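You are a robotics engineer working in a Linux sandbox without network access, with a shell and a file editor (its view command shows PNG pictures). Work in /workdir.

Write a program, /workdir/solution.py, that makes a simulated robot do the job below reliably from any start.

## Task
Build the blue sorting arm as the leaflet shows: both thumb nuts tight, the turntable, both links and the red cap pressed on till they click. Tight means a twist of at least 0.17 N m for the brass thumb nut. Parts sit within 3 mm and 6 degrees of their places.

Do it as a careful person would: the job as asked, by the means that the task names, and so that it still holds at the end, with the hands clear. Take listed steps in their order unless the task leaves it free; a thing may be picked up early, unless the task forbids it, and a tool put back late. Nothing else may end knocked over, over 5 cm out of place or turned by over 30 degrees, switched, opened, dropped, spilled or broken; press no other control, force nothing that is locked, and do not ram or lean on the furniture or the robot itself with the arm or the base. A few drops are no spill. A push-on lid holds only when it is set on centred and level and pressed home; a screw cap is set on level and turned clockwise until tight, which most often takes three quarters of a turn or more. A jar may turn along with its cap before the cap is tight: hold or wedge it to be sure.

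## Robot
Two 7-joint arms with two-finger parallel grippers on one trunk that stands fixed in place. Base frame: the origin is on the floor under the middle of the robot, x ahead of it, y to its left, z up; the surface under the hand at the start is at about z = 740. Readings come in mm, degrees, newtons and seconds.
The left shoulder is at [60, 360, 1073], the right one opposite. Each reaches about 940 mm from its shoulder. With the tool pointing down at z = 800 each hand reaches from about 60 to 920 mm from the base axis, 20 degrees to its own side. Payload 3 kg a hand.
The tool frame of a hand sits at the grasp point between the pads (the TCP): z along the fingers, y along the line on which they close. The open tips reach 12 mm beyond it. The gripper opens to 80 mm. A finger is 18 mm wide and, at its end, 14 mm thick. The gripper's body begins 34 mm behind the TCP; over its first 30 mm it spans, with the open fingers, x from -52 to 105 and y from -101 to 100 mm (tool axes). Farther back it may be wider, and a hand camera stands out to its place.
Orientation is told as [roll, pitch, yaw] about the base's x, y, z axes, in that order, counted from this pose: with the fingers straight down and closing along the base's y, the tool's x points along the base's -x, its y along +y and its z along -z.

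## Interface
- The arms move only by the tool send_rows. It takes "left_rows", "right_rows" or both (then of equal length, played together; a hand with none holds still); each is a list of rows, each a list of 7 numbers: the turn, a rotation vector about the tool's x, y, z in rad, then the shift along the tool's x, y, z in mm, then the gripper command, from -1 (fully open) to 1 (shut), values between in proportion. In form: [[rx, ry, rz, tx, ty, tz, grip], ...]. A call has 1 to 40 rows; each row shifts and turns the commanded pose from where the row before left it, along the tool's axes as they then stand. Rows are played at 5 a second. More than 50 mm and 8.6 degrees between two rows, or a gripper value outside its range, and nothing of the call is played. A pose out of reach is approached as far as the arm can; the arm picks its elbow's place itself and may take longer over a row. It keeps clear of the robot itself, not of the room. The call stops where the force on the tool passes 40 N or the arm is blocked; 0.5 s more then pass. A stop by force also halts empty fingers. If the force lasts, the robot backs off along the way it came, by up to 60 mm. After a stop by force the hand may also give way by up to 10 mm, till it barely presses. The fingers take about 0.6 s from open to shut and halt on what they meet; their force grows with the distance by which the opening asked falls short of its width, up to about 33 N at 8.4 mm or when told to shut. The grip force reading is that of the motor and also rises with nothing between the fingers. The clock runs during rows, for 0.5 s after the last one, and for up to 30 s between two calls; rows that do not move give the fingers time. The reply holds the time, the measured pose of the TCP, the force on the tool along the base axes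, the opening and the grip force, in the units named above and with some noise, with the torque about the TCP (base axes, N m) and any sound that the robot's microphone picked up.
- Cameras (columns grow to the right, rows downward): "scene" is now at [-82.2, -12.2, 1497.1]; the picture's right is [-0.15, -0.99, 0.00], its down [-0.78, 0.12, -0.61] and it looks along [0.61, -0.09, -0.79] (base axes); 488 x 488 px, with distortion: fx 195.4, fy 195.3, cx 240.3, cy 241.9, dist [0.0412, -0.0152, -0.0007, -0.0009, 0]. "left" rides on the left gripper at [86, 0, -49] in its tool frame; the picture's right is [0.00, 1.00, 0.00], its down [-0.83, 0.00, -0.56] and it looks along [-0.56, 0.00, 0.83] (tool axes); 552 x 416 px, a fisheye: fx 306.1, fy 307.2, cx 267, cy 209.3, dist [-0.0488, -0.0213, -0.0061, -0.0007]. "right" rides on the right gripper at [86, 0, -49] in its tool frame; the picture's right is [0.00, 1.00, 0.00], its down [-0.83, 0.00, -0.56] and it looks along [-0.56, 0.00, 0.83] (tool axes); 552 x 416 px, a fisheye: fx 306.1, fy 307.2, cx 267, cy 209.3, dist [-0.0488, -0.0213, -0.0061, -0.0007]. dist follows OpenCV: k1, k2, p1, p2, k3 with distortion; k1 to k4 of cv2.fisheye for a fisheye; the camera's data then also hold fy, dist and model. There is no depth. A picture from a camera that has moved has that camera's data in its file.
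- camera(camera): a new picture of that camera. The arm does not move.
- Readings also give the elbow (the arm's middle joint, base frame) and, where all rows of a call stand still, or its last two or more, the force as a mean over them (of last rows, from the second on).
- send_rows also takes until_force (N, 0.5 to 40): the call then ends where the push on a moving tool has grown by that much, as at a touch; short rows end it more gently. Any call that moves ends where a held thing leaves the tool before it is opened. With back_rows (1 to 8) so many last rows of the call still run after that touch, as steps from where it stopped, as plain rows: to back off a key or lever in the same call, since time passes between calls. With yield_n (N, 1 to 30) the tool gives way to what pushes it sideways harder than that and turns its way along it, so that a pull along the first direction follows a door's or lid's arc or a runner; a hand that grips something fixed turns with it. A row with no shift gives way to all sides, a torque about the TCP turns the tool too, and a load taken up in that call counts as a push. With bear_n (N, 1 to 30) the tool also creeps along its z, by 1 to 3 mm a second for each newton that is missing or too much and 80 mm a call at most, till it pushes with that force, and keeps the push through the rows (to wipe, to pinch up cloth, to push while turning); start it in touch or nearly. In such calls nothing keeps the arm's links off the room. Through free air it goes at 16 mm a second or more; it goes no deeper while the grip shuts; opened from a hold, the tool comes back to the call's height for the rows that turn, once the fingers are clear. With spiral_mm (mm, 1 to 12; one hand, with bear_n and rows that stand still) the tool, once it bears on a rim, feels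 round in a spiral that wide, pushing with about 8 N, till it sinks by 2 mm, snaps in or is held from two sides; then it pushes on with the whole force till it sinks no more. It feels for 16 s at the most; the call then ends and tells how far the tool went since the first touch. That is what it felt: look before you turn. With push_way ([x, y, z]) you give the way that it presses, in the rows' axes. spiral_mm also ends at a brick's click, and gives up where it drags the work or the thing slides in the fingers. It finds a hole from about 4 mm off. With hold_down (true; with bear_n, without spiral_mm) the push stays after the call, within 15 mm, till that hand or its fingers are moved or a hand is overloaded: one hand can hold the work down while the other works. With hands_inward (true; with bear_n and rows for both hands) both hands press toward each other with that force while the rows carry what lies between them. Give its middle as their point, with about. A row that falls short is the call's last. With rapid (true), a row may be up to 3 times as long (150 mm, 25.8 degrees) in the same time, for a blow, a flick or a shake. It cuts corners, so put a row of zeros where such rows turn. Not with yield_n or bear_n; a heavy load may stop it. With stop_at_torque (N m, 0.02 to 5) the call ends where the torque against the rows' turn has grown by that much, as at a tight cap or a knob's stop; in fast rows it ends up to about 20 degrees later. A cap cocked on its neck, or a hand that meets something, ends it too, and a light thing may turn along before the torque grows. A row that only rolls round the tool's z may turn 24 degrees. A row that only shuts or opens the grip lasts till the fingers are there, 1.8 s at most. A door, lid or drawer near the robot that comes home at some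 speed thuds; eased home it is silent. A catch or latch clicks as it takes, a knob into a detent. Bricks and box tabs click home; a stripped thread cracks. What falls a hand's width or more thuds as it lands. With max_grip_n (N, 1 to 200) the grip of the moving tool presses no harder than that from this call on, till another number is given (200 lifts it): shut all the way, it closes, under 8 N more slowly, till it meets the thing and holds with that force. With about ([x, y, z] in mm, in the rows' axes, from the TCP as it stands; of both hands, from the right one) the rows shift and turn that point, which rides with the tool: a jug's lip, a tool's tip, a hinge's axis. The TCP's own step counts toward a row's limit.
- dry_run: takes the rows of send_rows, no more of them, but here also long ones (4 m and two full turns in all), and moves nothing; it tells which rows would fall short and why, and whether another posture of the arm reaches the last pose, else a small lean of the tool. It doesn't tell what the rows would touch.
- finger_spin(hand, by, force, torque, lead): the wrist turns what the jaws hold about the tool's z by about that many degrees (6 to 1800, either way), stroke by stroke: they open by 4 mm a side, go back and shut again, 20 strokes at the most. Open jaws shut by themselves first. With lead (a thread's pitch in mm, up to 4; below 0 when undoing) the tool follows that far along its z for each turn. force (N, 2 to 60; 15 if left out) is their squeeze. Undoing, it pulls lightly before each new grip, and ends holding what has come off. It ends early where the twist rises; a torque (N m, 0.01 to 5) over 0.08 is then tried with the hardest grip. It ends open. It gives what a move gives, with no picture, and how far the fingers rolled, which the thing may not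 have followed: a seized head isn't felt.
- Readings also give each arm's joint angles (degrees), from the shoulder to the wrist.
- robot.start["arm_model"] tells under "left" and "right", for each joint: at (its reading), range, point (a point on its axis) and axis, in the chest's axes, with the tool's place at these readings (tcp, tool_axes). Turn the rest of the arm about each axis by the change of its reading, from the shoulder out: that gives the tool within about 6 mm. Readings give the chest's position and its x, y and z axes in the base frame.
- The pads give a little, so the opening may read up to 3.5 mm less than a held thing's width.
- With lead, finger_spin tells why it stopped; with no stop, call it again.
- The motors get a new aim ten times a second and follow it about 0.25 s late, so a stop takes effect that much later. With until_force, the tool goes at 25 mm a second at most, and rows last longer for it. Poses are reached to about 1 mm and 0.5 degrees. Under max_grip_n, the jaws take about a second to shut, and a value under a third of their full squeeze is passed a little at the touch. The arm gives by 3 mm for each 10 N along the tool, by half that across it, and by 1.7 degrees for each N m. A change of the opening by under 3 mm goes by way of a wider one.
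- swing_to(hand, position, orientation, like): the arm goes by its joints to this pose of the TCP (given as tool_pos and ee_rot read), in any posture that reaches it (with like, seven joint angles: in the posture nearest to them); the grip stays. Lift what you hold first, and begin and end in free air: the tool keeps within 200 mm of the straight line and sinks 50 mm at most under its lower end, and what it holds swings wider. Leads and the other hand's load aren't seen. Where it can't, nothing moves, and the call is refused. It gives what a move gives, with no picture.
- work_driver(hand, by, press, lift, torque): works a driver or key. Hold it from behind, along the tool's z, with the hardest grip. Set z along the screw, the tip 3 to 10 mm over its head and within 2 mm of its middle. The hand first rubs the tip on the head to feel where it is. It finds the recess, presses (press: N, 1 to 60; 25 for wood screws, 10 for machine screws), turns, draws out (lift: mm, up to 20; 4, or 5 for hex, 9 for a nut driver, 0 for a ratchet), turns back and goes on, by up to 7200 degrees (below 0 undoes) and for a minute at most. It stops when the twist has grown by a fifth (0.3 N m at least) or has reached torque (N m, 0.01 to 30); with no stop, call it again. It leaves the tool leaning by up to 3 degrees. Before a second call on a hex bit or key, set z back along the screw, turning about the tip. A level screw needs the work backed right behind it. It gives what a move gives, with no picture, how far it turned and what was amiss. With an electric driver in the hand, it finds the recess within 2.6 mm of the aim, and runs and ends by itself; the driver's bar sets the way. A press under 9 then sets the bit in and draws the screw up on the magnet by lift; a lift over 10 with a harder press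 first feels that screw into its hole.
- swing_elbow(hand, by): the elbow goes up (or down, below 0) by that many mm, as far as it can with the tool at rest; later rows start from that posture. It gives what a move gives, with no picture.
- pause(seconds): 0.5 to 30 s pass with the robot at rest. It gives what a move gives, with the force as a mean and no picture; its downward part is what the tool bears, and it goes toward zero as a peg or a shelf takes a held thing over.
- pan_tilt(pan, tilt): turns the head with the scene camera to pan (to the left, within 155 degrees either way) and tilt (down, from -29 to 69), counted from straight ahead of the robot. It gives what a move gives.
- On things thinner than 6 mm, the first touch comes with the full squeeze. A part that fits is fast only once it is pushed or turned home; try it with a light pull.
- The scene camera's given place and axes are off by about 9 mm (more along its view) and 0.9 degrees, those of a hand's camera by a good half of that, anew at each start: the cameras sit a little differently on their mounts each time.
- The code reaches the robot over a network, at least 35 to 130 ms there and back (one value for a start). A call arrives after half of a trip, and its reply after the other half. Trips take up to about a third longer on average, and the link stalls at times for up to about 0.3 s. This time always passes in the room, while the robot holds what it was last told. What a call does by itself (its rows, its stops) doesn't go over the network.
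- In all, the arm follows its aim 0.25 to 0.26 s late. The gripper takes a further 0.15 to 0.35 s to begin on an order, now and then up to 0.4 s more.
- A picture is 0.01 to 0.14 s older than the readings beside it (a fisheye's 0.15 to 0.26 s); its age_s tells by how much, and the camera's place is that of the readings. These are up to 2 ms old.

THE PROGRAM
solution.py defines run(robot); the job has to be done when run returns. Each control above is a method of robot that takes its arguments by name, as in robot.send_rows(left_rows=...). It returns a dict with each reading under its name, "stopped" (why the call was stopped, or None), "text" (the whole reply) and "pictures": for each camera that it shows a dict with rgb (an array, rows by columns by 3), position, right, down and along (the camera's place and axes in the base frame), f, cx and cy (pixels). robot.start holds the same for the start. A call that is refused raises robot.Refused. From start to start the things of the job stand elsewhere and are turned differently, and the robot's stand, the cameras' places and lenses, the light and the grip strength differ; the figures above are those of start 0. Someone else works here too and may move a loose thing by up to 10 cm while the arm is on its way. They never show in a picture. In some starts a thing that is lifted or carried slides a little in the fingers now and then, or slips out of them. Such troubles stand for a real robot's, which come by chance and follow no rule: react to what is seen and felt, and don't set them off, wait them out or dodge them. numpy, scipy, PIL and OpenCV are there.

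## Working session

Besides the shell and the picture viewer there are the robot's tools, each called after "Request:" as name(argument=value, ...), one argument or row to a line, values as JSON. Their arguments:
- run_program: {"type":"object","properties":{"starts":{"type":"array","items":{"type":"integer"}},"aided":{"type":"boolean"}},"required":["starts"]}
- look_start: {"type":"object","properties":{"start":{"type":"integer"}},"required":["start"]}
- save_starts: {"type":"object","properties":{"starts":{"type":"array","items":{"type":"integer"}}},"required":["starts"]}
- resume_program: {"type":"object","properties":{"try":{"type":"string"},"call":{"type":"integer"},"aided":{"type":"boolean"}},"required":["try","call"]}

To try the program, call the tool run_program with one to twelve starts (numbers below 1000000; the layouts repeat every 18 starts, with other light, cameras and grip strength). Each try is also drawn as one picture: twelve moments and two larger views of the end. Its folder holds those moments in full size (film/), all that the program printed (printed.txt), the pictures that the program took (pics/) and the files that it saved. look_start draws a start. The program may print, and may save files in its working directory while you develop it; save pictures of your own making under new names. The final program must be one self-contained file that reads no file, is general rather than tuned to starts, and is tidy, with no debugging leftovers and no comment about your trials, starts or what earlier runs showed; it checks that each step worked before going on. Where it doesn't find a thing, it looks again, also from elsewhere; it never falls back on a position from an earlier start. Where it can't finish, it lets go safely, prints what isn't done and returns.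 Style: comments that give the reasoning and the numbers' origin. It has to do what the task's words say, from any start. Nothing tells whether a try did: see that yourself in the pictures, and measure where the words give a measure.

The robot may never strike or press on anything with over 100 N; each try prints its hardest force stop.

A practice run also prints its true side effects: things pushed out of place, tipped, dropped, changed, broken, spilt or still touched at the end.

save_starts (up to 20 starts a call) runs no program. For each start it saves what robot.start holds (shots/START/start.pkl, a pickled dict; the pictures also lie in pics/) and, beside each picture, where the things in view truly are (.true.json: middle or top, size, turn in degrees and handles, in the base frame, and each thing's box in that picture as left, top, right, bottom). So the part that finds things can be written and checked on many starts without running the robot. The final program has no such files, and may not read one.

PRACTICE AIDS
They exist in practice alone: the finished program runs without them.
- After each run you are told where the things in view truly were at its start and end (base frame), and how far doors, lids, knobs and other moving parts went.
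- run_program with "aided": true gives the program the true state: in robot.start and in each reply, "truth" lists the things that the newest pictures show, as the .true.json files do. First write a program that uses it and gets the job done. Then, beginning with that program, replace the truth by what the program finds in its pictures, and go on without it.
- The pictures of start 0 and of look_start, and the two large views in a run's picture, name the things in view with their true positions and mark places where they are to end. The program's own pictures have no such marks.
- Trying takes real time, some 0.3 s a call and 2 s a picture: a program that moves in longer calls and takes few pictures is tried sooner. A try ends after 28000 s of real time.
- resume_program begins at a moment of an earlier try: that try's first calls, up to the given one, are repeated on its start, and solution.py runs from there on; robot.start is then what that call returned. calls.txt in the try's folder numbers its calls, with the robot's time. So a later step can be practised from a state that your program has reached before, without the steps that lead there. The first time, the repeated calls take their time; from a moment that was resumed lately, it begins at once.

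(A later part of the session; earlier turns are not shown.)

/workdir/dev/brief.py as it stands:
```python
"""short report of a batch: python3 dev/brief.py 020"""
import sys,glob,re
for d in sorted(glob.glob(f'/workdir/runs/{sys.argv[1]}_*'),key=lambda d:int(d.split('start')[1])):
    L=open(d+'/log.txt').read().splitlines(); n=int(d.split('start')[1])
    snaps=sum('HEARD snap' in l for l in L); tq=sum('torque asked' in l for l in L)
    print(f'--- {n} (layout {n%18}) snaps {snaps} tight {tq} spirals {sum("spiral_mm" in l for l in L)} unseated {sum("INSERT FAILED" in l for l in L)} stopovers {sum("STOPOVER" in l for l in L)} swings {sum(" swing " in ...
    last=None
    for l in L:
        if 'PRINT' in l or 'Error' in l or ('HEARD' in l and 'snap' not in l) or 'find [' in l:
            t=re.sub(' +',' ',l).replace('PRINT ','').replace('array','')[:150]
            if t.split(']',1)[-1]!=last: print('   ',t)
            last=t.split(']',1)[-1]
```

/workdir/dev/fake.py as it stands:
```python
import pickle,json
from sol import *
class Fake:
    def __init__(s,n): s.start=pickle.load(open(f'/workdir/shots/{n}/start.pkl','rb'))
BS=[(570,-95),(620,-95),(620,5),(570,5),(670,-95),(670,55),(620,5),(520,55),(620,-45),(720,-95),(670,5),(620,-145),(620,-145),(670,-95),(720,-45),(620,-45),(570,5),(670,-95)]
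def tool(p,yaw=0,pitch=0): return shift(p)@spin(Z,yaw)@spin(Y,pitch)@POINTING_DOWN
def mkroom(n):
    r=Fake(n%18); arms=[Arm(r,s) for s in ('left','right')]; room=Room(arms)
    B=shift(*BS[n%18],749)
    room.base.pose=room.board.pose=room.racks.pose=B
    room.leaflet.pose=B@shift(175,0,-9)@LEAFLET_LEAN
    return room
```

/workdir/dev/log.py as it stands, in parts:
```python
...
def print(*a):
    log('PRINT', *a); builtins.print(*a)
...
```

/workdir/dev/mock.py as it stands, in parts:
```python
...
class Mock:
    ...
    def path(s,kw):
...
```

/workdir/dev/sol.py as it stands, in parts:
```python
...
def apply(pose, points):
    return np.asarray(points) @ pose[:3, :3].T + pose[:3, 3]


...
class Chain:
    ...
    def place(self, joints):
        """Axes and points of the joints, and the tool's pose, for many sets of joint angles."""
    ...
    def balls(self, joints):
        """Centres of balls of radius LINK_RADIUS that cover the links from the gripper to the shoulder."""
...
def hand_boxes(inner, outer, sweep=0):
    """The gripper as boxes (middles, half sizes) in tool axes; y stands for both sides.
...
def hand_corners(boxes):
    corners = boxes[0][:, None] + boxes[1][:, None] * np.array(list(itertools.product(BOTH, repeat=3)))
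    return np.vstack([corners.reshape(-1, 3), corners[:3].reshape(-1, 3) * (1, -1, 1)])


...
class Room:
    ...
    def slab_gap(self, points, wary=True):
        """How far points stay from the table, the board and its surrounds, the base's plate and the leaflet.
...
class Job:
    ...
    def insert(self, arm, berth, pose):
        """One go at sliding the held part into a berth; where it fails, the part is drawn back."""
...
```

```bash
cd /workdir && python3 dev/brief.py 033 | cut -c1-170 | grep -v "no grip\|no clear way out" ; for n in 54 55 56 57 58 59 61 64 67 68 70; do grep -A8 "pushed" runs/033_start$n/log.txt | grep "pushed\|/.*/" | cut -c1-150| grep -v verify | grep -v measure | tr -s ' ' | sed "s/^/$n /"; done
```

```text
--- 54 (layout 0) snaps 4 tight 2 spirals 2 unseated 0 stopovers 0 swings 8 lag 0 [1393.3] end, cpu 165 pictures 123
    [1393.3] The sorting arm is built.
--- 55 (layout 1) snaps 4 tight 2 spirals 1 unseated 0 stopovers 0 swings 9 lag 0 [1360.9] end, cpu 146 pictures 124
    [ 602.7] left thumb nut: it did not come tight
    [1360.9] The sorting arm is built.
--- 56 (layout 2) snaps 4 tight 2 spirals 2 unseated 0 stopovers 0 swings 2 lag 0 [1281.2] end, cpu 145 pictures 124
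    [1001.4] left link: it has moved since it was measured
    [1281.2] The sorting arm is built.
--- 57 (layout 3) snaps 4 tight 2 spirals 2 unseated 0 stopovers 0 swings 1 lag 0 [1359.3] end, cpu 175 pictures 130
    [ 427.4] right thumb nut: it is not to be seen
    [ 427.4] find [('right thumb nut', ([409.2, 8.1, 755.8]))]
    [1359.3] The sorting arm is built.
--- 58 (layout 4) snaps 2 tight 2 spirals 2 unseated 0 stopovers 0 swings 4 lag 3 [1219.3] end, cpu 157 pictures 124
    [ 227.1] left thumb nut: the right hand has no clear way there
    [1161.2] left link: it has moved since it was measured
    [1219.3] Not done: left link, electromagnet, wooden head, forearm, red cap
--- 59 (layout 5) snaps 4 tight 2 spirals 1 unseated 0 stopovers 1 swings 3 lag 0 [1428.0] end, cpu 148 pictures 125
    [1428.0] The sorting arm is built.
--- 61 (layout 7) snaps 4 tight 2 spirals 2 unseated 0 stopovers 1 swings 9 lag 0 [1483.8] end, cpu 171 pictures 135
    [ 483.3] right thumb nut: the right hand has no clear way there
    [1372.6] red cap: the red cap is not where it was
    [1372.6] find [('red cap', ([ 306.9, -245.9, 745.8]))]
    [1483.8] The sorting arm is built.
--- 63 (layout 9) snaps 1 tight 2 spirals 1 unseated 0 stopovers 1 swings 4 lag 2 [1265.6] end, cpu 277 pictures 149
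    [ 133.6] large servo: it slipped out of the fingers
    [ 133.6] find [('large servo', ([688.7, -46.9, 850.6]))]
    [ 942.8] left side plate: it slipped out of the fingers
    [ 942.8] find [('left side plate', ([727.7, -21.8, 905.5]))]
    [ 985.7] find [('left side plate', ([761.9, 91.9, 762.3]))]
    [1010.2] find [('left side plate', ([761.8, 91.3, 761.8]))]
    [1036.7] find [('left side plate', ([761.8, 91.3, 761.8]))]
    [1063.4] find [('left side plate', ([761.8, 91.2, 761.8]))]
    [1087.4] find [('left side plate', ([761.5, 91.7, 762.9]))]
    [1116.2] find [('left side plate', ([761.6, 91.1, 762. ]))]
    [1144.6] find [('left side plate', ([761.8, 91.2, 762. ]))]
    [1171.9] find [('left side plate', ([761.8, 91.4, 761.7]))]
    [1199.7] find [('left side plate', ([761.8, 91.2, 761.6]))]
    [1226.3] find [('left side plate', ([761.6, 90.9, 761.9]))]
    [1265.6] Not done: left side plate, right small servo, left small servo, bridge, right link, left link, electromagnet, wooden head, forearm, red cap
--- 64 (layout 10) snaps 4 tight 2 spirals 2 unseated 2 stopovers 4 swings 3 lag 1 [1578.1] end, cpu 192 pictures 147
    [1314.3] red cap: the red cap is not where it was
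    [1314.3] find [('red cap', ([ 823.1, -173.3, 748.2]))]
    [1399.8] red cap: the right hand was stopped on its way (stopped in row 21 (right hand): the arm was blocked; the commanded pose is now the measured o
    [1578.1] The sorting arm is built.
--- 67 (layout 13) snaps 4 tight 2 spirals 2 unseated 1 stopovers 0 swings 8 lag 0 [1419.4] end, cpu 165 pictures 131
    [ 805.6] right small servo: the right small servo is not where it was
    [ 805.6] find [('right small servo', ([649.4, 117.4, 763.2]))]
    [1419.4] The sorting arm is built.
--- 68 (layout 14) snaps 4 tight 2 spirals 4 unseated 0 stopovers 0 swings 5 lag 0 [1422.7] end, cpu 190 pictures 137
    [ 104.4] large servo: the right hand has no clear way there
    [ 744.4] right side plate: the left side plate is not where it was
    [ 744.4] find [('left side plate', ([766.6, 262. , 778.3]))]
    [1040.8] right link: the left link is not where it was
    [1040.8] find [('left link', ([786.5, 148.1, 791.5]))]
    [1422.7] The sorting arm is built.
--- 70 (layout 16) snaps 4 tight 2 spirals 3 unseated 1 stopovers 0 swings 6 lag 0 [1415.9] end, cpu 148 pictures 126
    [1415.9] The sorting arm is built.
54 [1040.6] pushed click 
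54  -9.0,0.7/-0.4 -2.3,1.6/0.6 -1.6,1.5/-0.4 -0.2,1.0/0.2 1.4,1.9/0.2 3.1,1.5/1.5! 0.6,0.2/0.4!
54 [1131.4] pushed click 
54  -8.8,1.7/-0.6 -3.7,1.2/0.0 -1.6,1.2/0.3 -0.1,1.3/-0.1 1.2,1.5/0.5 3.5,2.0/1.5! 0.3,0.3/0.1!
54 [1179.8] hold v99 [0.77, 0.77] change [-0.8 0.1 -0.3 -0.2 -2.3 -0. ] err [ 0.4 -0.7 -0.1] tilt 2/0 yaw -90/6
55 [1032.2] pushed click 
55  -9.5,1.1/-0.2 -3.8,0.4/-0.0 -1.6,1.4/-0.1 -0.0,1.0/-0.1 1.9,1.2/0.6! 0.5,0.8/0.8!
55 [1112.1] pushed click 
55  -9.7,1.1/-0.0 -2.8,0.3/0.1 -1.2,0.5/0.0 0.3,0.9/0.0 1.5,1.6/0.4 3.0,1.7/1.3! 0.3,1.2/-0.0!
56 [ 981.5] pushed click 
56  -9.3,1.5/-0.1 -3.5,1.5/-0.3 -1.4,1.2/0.2 0.3,1.4/0.5 1.3,1.6/1.2 3.0,2.1/1.2! 0.1,0.7/-0.1!
56 [1053.1] pushed click 
56  -9.3,1.3/-0.0 -3.7,1.5/0.2 -2.1,1.2/-0.2 -0.2,1.3/0.1 1.3,1.6/0.3 2.9,1.4/1.4! 0.5,0.6/-0.1!
56 [1098.6] hold v100 [0.84, 0.83] change [ 0.2 0.3 -0.3 -0. 0.5 0. ] err [-0. 0.4 1.6] tilt 1/1 yaw 90/-16
57 [1044.7] pushed click 
57  -9.3,1.6/-0.0 -2.5,0.5/0.2 -1.2,1.5/0.3 0.5,1.5/-0.1 1.1,1.0/0.2 2.5,1.6/1.2 4.3,1.4/2.3! 0.3,0.3/0.1!
57 [1103.2] pushed click 
57  -9.2,1.2/0.1 -2.6,1.6/-0.0 -1.5,1.3/-0.2 -0.0,1.6/0.2 1.2,0.6/1.3 3.2,1.3/2.5! -0.0,0.9/-0.3!
58 [1104.3] pushed click 
58  -8.3,0.8/0.2 -2.6,1.4/0.1 -1.2,1.2/-0.1 -0.5,1.7/0.2 0.5,1.0/0.6 1.6,1.4/0.7 3.6,2.6/1.6! 0.9,0.9/0.2!
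59 [1102.6] pushed click 
59  -9.0,1.4/-0.4 -3.0,1.5/-0.2 -0.4,1.4/0.1 0.1,1.4/-0.0 1.3,1.4/0.4 2.7,1.8/1.2 3.7,1.8/1.1! 0.2,0.7/-0.1!
59 [1181.5] pushed click 
59  -9.3,0.8/0.1 -3.5,1.0/0.1 -1.7,1.4/1.1 -0.7,2.0/2.0 0.9,2.2/4.7 
61 [1108.6] pushed click 
61  -9.2,0.9/0.0 -2.1,0.6/-0.0 -1.5,0.7/0.3 0.4,1.7/0.0 1.8,1.8/-0.1 3.1,1.9/1.3 3.7,1.7/0.4! 0.0,0.3/-0.4!
61 [1150.9] hold v97 [0.96, 0.94] TWO change [ 0.5 0.3 0.1 0.1 0.4 -0.5] err [-0.8 0.8 -0.1] tilt 1/90 yaw 2/-88
61 [1165.9] pushed click 
61  -8.8,1.1/-0.1 -3.2,1.9/0.2 -1.0,0.8/-0.4 -0.1,1.2/0.1 0.9,1.3/0.4 2.7,1.9/0.6! -0.4,1.3/0.1!
64 [1034.1] pushed click 
64  -9.0,1.1/0.0 -3.1,2.1/0.4 -1.7,1.3/0.3 -0.6,1.5/2.5 2.4,1.1/1.1! 0.1,0.1/0.3!
64 [1077.3] hold v94 [0.95, 0.9] TWO change [-1.5 0.3 -0.2 -0. -1.5 -1.5] err [ 0. 0.4 -0.4] tilt 1/90 yaw 1/269
64 [1091.0] pushed click 
64  -9.0,1.5/-0.1 -2.6,0.7/0.2 -1.5,0.5/0.0 0.2,1.0/0.2 1.3,1.3/0.9 2.4,1.3/1.1! 0.2,1.0/0.0!
64 [1133.8] hold v100 [0.8, 0.8] change [-1. 0. -0.1 0.1 -2.3 0. ] err [ 0.2 -0.2 -0.5] tilt 2/0 yaw -90/55
67 [1060.6] pushed click 
67  -8.6,1.4/0.1 -3.6,1.7/0.3 -2.4,1.4/0.1 -0.2,0.6/-0.2 1.3,1.8/0.1 3.0,1.9/1.2 4.3,2.3/1.7! 0.8,0.5/-0.1!
67 [1134.8] pushed click 
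67  -8.9,0.7/0.2 -3.3,0.6/-0.2 -1.9,1.2/-0.2 -0.2,1.2/0.1 1.6,1.9/0.3 2.7,1.9/1.2 3.6,1.7/1.3! 0.8,0.0/-0.3!
68 [1121.5] pushed click 
68  -8.5,1.4/-0.0 -2.0,1.3/-0.6 -0.8,1.4/-0.1 -0.2,1.1/-0.1 1.3,1.6/-0.4 2.8,1.9/0.3 3.2,2.2/1.2 5.0,1.7/2.1! -0.1,-0.3/-0.4!
68 [1188.0] pushed click 
68  -9.0,1.2/0.3 -3.9,1.4/0.0 -2.0,1.5/0.2 0.3,1.6/0.2 1.4,1.4/0.5 3.1,1.5/1.3! -0.0,0.1/0.1!
70 [1031.9] pushed click 
70  -8.7,1.3/0.3 -2.8,2.7/0.4 -1.6,1.7/-0.2 -0.4,1.3/0.2 0.5,1.4/0.5 2.2,1.6/1.3 3.9,2.1/2.3! 1.3,0.4/1.4!
70 [1080.7] hold v94 [0.86, 0.87] TWO change [-0.3 0.8 0.3 -0.1 0.2 -2.9] err [ 0. 0.2 -0.3] tilt 0/90 yaw 3/270
70 [1097.5] pushed click 
70  -9.0,1.6/0.0 -4.6,0.7/-0.2 -1.0,0.8/0.1 0.7,0.5/0.9 1.5,1.4/1.1 2.9,2.1/0.9! 0.3,1.4/0.3!
```

```bash
cd /workdir && sed -n '/== right link/,$p' runs/033_start58/log.txt | cut -c1-220 | head -60; echo; sed -n '/== left thumb/,/== right thumb/p' runs/033_start58/log.txt | cut -c1-200 | head -12
```

```text
[1050.2] == right link #510
[1058.4]   measure v88 right link True 0.67 [745.2  39.7 747.8   0.2   0.3  -0.5] err [ 0.4 -0.4 -1.2] tilt 0/90 yaw -1/90
[1058.4]   take right w 6.0 tcp [ 0.  0. 60.] tilt 0 yaw -1 cost 2.9 home
[1072.6]   taken o 6.1 miss [0.9 0.  0.6 0.  0.4 0. ]
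[1088.4]   hold v91 [0.95, 0.94] TWO change [ 0.3 -0.4 -1.6 -0.1 -0.4  1.4] err [-0.1 -0.4  0.5] tilt 0/90 yaw -4/88
[1102.5]       #546 {} [ 669.8 -138.9  897.5] F [-0.2 -0.6 -1.1] o 6.1  HEARD snap 
[1104.3]   pushed click 
         -9.5,2.0/0.0 
         -9.5,1.0/0.1 
         -8.3,0.8/0.2 -2.6,1.4/0.1 -1.2,1.2/-0.1 -0.5,1.7/0.2 0.5,1.0/0.6 1.6,1.4/0.7 3.6,2.6/1.6! 0.9,0.9/0.2!
[1113.9]   verify v93 True 0.79 [ 0.4 -1.4  1.1  2.1  0.3 -1.1] err [ 0.5 -0.1  1.1] tilt 2/92 yaw -2/89 base [667.6 -95.3  -0.8]
[1113.9] == left link #556
[1123.5]   measure v95 left link True 0.69 [745.1  90.2 747.3   0.4   0.1  -0.3] err [ 0.2 -0.1 -1.7] tilt 0/90 yaw -0/270
[1123.5]   take left w 6.0 tcp [ 0.  0. 60.] tilt 0 yaw -0 cost 1.8 home
[1123.5] PRINT left link: the right hand has no clear way out
[1123.5] == left link #562
[1131.3]   measure v97 left link True 0.79 [744.9  89.7 747.4  -0.2  -0.1  -0.2] err [-0.2 -0.1 -1.6] tilt 0/90 yaw -0/270
[1131.3]   take left w 6.0 tcp [-0.  0. 60.] tilt 0 yaw 180 cost 2.1 home
[1131.3] PRINT left link: the right hand has no clear way out
[1131.3] == left link #568
[1137.9]   measure v99 left link True 0.78 [744.5  89.9 747.3  -0.3  -0.2  -0.2] err [-0.6  0.  -1.7] tilt 0/90 yaw -0/270
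[1137.9]   take left w 6.0 tcp [-3.   0.  71.5] tilt 0 yaw -0 cost 2.9 home
[1137.9] PRINT left link: the right hand has no clear way out
[1137.9] == left link #574
[1144.5]   measure v101 left link True 0.79 [745.2  89.7 747.4  -0.3  -0.3  -0.3] err [-0.1 -0.1 -1.6] tilt 0/90 yaw -0/270
[1144.5]   take left w 6.0 tcp [-0.  0. 58.] tilt 0 yaw -0 cost 3.4 home
[1144.5] PRINT left link: the right hand has no clear way out
[1144.5] == left link #580
[1151.3]   measure v103 left link True 0.79 [745.5  90.1 747.4  -0.1  -0.4  -0.4] err [ 0.2  0.2 -1.6] tilt 0/90 yaw -0/270
[1151.3]   take left w 6.0 tcp [-0.  0. 60.] tilt 0 yaw 180 cost 3.6 home
[1151.3] PRINT left link: the right hand has no clear way out
[1151.3] == left link #586
[1158.2]   measure v105 left link True 0.78 [745.4  90.3 747.4  -0.   -0.2  -0.5] err [ 0.2  0.3 -1.6] tilt 0/90 yaw -0/270
[1158.2]   take right w 6.0 tcp [ 0.  0. 60.] tilt 15 yaw -0 cost 3.4 home
[1161.2] PRINT left link: it has moved since it was measured
[1161.2] == left link #595
[1168.4]   measure v108 left link True 0.77 [745.5  90.2 747.3   0.1  -0.4  -0.7] err [ 0.2  0.2 -1.7] tilt 0/90 yaw -1/270
[1168.4]   take right w 6.0 tcp [-0. -0. 60.] tilt 15 yaw -1 cost 3.4 home
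[1171.4] PRINT left link: it has moved since it was measured
[1171.4] == left link #604
[1178.6]   measure v111 left link True 0.79 [745.6  89.9 747.3  -0.1  -0.6  -0.5] err [ 0.2 -0.  -1.7] tilt 1/90 yaw -1/270
[1178.6]   take right w 6.0 tcp [ 0.  0. 60.] tilt 16 yaw -0 cost 3.4 home
[1181.7] PRINT left link: it has moved since it was measured
[1181.7] == left link #613
[1188.9]   measure v114 left link True 0.78 [745.4  90.3 747.3  -0.   -0.5  -0.5] err [ 0.1  0.3 -1.7] tilt 0/90 yaw -1/270
[1188.9]   take right w 6.0 tcp [ 0.  0. 60.] tilt 15 yaw -1 cost 3.4 home
[1192.0] PRINT left link: it has moved since it was measured
[1192.0] == left link #622
[1199.1]   measure v117 left link True 0.79 [745.2  89.9 747.4  -0.2  -0.3  -0.3] err [-0.1  0.  -1.6] tilt 0/90 yaw -0/270
[1199.1]   take right w 6.0 tcp [ 0.  0. 60.] tilt 15 yaw -0 cost 3.4 home
[1202.0] PRINT left link: it has moved since it was measured
[1202.0] == left link #631
[1209.1]   measure v120 left link True 0.78 [745.   90.  747.3  -0.3  -0.2  -0.3] err [-0.1  0.2 -1.7] tilt 0/90 yaw -0/270
[1209.1]   take right w 6.0 tcp [-0.  0. 60.] tilt 15 yaw -0 cost 3.4 home
[1212.0] PRINT left link: it has moved since it was measured
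[1212.0] == left link #640
[1219.3]   measure v123 left link True 0.77 [747.7  89.3 747.5  -0.2  -0.2  -0.4] err [ 2.5 -0.6 -1.5] tilt 0/90 yaw -0/270
[1219.3]   take left w 6.0 tcp [ 3.  -0.  71.5] tilt 0 yaw 180 cost 3.2 home
[1219.3] PRINT left link: the right hand has no clear way out
[1219.3] PRINT clearing the hands: the right hand has no clear way out

[ 213.0] == left thumb nut #148
[ 220.1]   measure v30 left thumb nut True 0.81 [ 468.2  -69.4  747.     0.    57.1 -173.4] err [ 0.3 -0.1 -0.1] tilt 57/57 yaw -173/136
[ 220.1]   take right w 24.5 tcp [-3.   0.  20.5] tilt 42 yaw -173 cost 3.4 home
[ 227.1] PRINT left thumb nut: the right hand has no clear way there
[ 227.1] == left thumb nut #160
[ 235.2]   measure v32 left thumb nut True 0.61 [ 468.5  -69.8  747.7   -0.    55.9 -171.1] err [ 0.7 -0.7  0.7] tilt 56/57 yaw -171/136
[ 235.2]   take left w 24.5 tcp [ 3.  -0.  20.5] tilt 41 yaw -171 cost 3.5 home
[ 261.6]   taken o 22.6 miss [-0.5  0.  -0.1  0.   0.1  0. ]
[ 266.7]   hold v34 [0.66, 0.69]  change [ 0.3 -0.1 -0.3 -0.4  1.   0.1] err [-0.4  1.1  0.4] tilt 1/0 yaw 120/232
[ 266.7]   seat at [670.1 -39.3 804.    0.    0.  119.7] tilt 15 #184
[ 272.9]       #188 {'until_force': 3} [668.9 -36.4 830.6] F [ 0.   0.6 -0.1] o 22.6 stopped in row 4 (left hand): touch  
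[ 274.3]       #189 {'bear_n': 6} [669.1 -36.5 830.5] F [-2.2  1.6  8. ] o 22.6   
```

```bash
cd /workdir && sed -n '/== red cap/,$p' runs/033_start64/log.txt | cut -c1-200 | grep -v "until_force" | head -70
```

```text
[1292.0] == red cap #633
[1300.8]   measure v118 red cap True 0.63 [ 822.9 -173.4  754.5 -180.     1.7 -160.1] err [ 0.1 -0.3  1.2] tilt 178/180 yaw -160/150
[1300.8]   take right w 16.0 tcp [-3.  0. -1.] tilt 2 yaw -10 cost 3.4 STOPOVER [ 757.  -396.2  753.6] steep 180
[1314.3]       shown red cap 0.09 178
[1314.3] PRINT red cap: the red cap is not where it was
[1314.3] == red cap #642
[1314.3]   find [('red cap', array([ 823.1, -173.3,  748.2]))]
[1335.4]   measure v124 red cap True 0.71 [ 827.9 -203.1  753.8 -180.     2.2 -149.6] err [ 0.1 -0.   0.5] tilt 178/180 yaw -150/151
[1341.8]   measure v126 red cap True 0.62 [ 827.5 -203.1  754.1 -180.     2.2 -164.8] err [-0.2 -0.1  0.8] tilt 178/180 yaw -165/151
[1341.8]   take right w 16.0 tcp [ 0.  0. -3.] tilt 2 yaw 15 cost 3.1 STOPOVER [ 757.  -396.2  753.6] steep 180
[1360.9]   taken o 15.4 miss [ 1.1 -0.  -0.7  0.  -0.2  0. ]
[1376.9]   hold v129 [0.87, 0.81] TWO change [-3.9  0.2  1.9 -0.5  1.8  0. ] err [ 3.4  1.5 -1.6] tilt 178/178 yaw -150/165
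[1381.2]   lowered [ 0.1  0.5  1.2 -0.1  0.1  0.2] tilt 1
[1385.8] == red cap #685
[1389.7]   measure v131 red cap True 0.59 [ 753.  -398.   754.3 -180.     2.7  167.5] err [-0.7 -0.1  0.9] tilt 177/179 yaw 168/165
[1389.7]   take right w 16.0 tcp [-6.   0.  -3.3] tilt 45 yaw -100 cost 7.8 STOPOVER [ 750.7 -396.2  748.7] steep 90
[1399.8]       #693 {} [ 747.  -436.1  798.9] F [-0.4  0.3  0.4] o 23.5 stopped in row 21 (right hand): the arm was blocked  
[1399.8]       lag right 23 [ 8.5 11.9] [-16.  50.   1.  87.  51.  58.  40.]
[1399.8] PRINT red cap: the right hand was stopped on its way (stopped in row 21 (right hand): the arm was blocked; the commanded pose is now the measured one)
[1399.8] == red cap #693
[1404.2]   measure v133 red cap True 0.62 [ 753.5 -397.7  754.5 -180.     0.5  121.4] err [-0.5  0.2  1.2] tilt 180/179 yaw 121/165
[1404.2]   take right w 16.0 tcp [-6.   0.  -3.3] tilt 45 yaw -148 cost 7.6 STOPOVER [ 750.7 -396.2  748.7] steep 90
[1422.9]   taken o 15.3 miss [-0.7 -0.   0.1  0.   0.4 -0. ]
[1428.0]   hold v135 [0.89, 0.9]  change [-0.3  0.  -0.1  0.1 -1.1  0.1] err [-1.1 -0.1  0.5] tilt 113/114 yaw 180/-23
[1432.5]   lowered [ 0.7  0.2  0.3 -0.2 -0.2 -0.2] tilt 21
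[1437.1] == red cap #715
[1441.0]   measure v137 red cap True 0.81 [ 743.8 -395.9  747.9   -0.    90.    -1.2] err [-0.9 -0.  -0.1] tilt 90/90 yaw -1/-1
[1441.0]   take right w 16.0 tcp [ 8.9 -0.  12.5] tilt 15 yaw 179 cost 8.1 home
[1458.9]   taken o 15.1 miss [-0.5 -0.  -0.5 -0.   0.   0. ]
[1479.9]   hold v140 [0.88, 0.82] TWO change [-0.1 -0.1 -1.3  0.  -2.1  0.1] err [-0.3  0.8 -1. ] tilt 2/0 yaw 180/39
[1479.9]   seat at [559.8   3.3 864.    0.    0.  179.7] tilt 75 #737
[1488.3]       #742 {'bear_n': 6} [553.3   3.3 883.4] F [-0.3 -1.1  6.5] o 15.1   
[1505.1]       #743 {'bear_n': 6, 'spiral_mm': 3} [553.8   5.4 883.6] F [-0.8  0.2  7.2] o 15.1   
[1505.1]   seated short 7.2  [-1.3 -1.9  7.3  0.3  0.3 -0.8]
[1505.1]   pressed NO CLICK [-1.3 -1.9  7.3  0.3  0.3 -0.8]
[1511.2]   INSERT FAILED
[1529.5]   hold v142 [0.87, 0.88] TWO change [-1.1 -0.   0.7  0.3  0.3  1.3] err [ 0.1  0.  -1.8] tilt 1/2 yaw 150/9
[1529.5]   seat at [559.5   3.3 864.   -0.    0.  149.7] tilt 77 #755
[1535.5]       #758 {'bear_n': 6} [552.9   6.9 880.6] F [ 0.2 -0.1  0.3] o 15.1   
[1537.1]   seated short -0.1  [ 0.6  0.2 -0.1 -0.   0.1  0. ]
[1538.6]       #760 {'bear_n': 8} [552.7   7.8 877. ] F [-0.7  1.   7.3] o 15.1   
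[1540.1]       #761 {'bear_n': 13} [552.8   8.1 875.5] F [-0.4  2.1 12.3] o 15.1  HEARD snap 
[1540.1]   pressed click [ 0.5 -0.8 -2.  -0.4  0.5  0.1]
[1560.4]   verify v144 True 0.87 [ 0.4 -2.1  1.3  0.8 -0.1 -0. ] err [-0.5  0.2 -0.9] tilt 1/0 yaw -1/9 base [668.9   3.9  -0.8]
[1578.1] PRINT The sorting arm is built.
[1578.1] end, cpu 192 pictures 147
```

```bash
cd /workdir && grep " lag \|dry \|swing" runs/033_start58/log.txt | cut -c1-220 | tail; grep " lag " runs/033_start6[34]/log.txt | cut -c1-200; tail -3 runs/033_start58/calls.txt | cut -c1-400; ls runs/033_start58 runs/033_start58/pics | head -20; cd dev; cat > /tmp/t.py <<'E'
import sys; sys.path.insert(0,'/workdir/dev')
from fake import *
np.set_printoptions(suppress=True,precision=0,linewidth=200)
room=mkroom(64); a=room.arms[1]; q=np.radians([[-16,50,1,87,51,58,40]])
ax,pts,tool=a.chain.place(q); print(pts[0]); print(tool[0]); b=a.chain.balls(q)[0]; print(np.c_[b,room.slab_gap(b,False)-62])
print(room.slab_gap(apply(tool[0],hand_corners(hand_boxes(0,24))),False).min())
E
python3 /tmp/t.py
```

```text
[  26.8]       swing right True [  25.   46.    1.   70.    7.   80. -156.] 
[  55.2]       swing left True [  31.   58.   15.   54.  -19.   80. -115.] 
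[  56.8]       swing left True [  30.   55.    0.   56.    9.   85. -152.] 
[ 467.8]       swing left True [  39.   24.    1.  119.  -12.   71. -192.] 
[ 947.0]       lag left 12 [9.4 0.4] [ 10.  30.   6. 110.  -5.  40.  -1.]
[ 948.0]       lag left 2 [9.5 0.4] [ 10.  30.   6. 110.  -5.  40.  -1.]
[ 948.9]       lag left 2 [9.5 0.5] [ 10.  30.   6. 110.  -5.  40.  -1.]
runs/033_start63/log.txt:[ 132.4]       lag right 13 [70.6  8.5] [20. 42.  7. 90. -7. 49. 39.]
runs/033_start63/log.txt:[ 941.6]       lag left 12 [47.7  0.4] [ 19.  53.  19.  63. -16.  67. -52.]
runs/033_start64/log.txt:[1399.8]       lag right 23 [ 8.5 11.9] [-16.  50.   1.  87.  51.  58.  40.]
644 1216.3 s dry_run
645 1219.3 s send_rows
646 1219.3 s camera
runs/033_start58:
calls.txt
film
film.png
log.txt
pics
printed.txt
shots.pkl
solution.py

runs/033_start58/pics:
000_left.json
000_left.png
000_right.json
000_right.png
000_scene.json
000_scene.png
005_right.json
005_right.png
011_right.json
[[  60. -360. 1073.]
 [  60. -360. 1073.]
 [ 293. -427. 1276.]
 [ 344. -440. 1213.]
 [ 656. -522.  988.]
 [ 656. -522.  988.]
 [ 732. -506.  874.]]
[[  -0.    1.    0.  747.]
 [   1.   -0.    1. -441.]
 [   1.    0.   -1.  800.]
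 [   0.    0.    0.    1.]]
[[ 728. -522.  892.   46.]
 [ 730. -514.  883.   54.]
 [ 732. -506.  874.   62.]
 [ 694. -514.  931.   54.]
 [ 656. -522.  988.   46.]
 [ 604. -508. 1026.   60.]
 [ 552. -495. 1063.   73.]
 [ 500. -481. 1101.   87.]
 [ 448. -467. 1138.  101.]
 [ 396. -454. 1175.  114.]
 [ 344. -440. 1213.  128.]
 [ 273. -420. 1178.  148.]
 [ 202. -400. 1143.  168.]
 [ 131. -380. 1108.  188.]]
40.81974895828694
```

```bash
cd /workdir; ls; wc -l src/*.py; cat build.sh
```

```text
__pycache__
build.sh
dev
pics
runs
shots
solution.py
src
src_v1
src_v2
src_v3
start0
tab.py
v
   276 src/10_geometry.py
   266 src/20_kit.py
   251 src/30_arm.py
   179 src/40_room.py
   235 src/50_camera.py
   204 src/55_find.py
   316 src/60_eyes.py
   136 src/70_grips.py
   123 src/75_plan.py
   301 src/80_job.py
  2287 total
#!/bin/sh
# ./build.sh [extra dev files]  -> solution.py (and dev/sol.py for offline use)
cd /workdir
python3 - "$@" <<'P'
import glob,sys
body='\n\n\n'.join(open(f).read().strip('\n') for f in sorted(glob.glob('src/*.py')))+'\n'
open('dev/sol.py','w').write(body)
open('solution.py','w').write(body+''.join('\n\n'+open(f).read() for f in sys.argv[1:]))
P
python3 -m py_compile solution.py
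```

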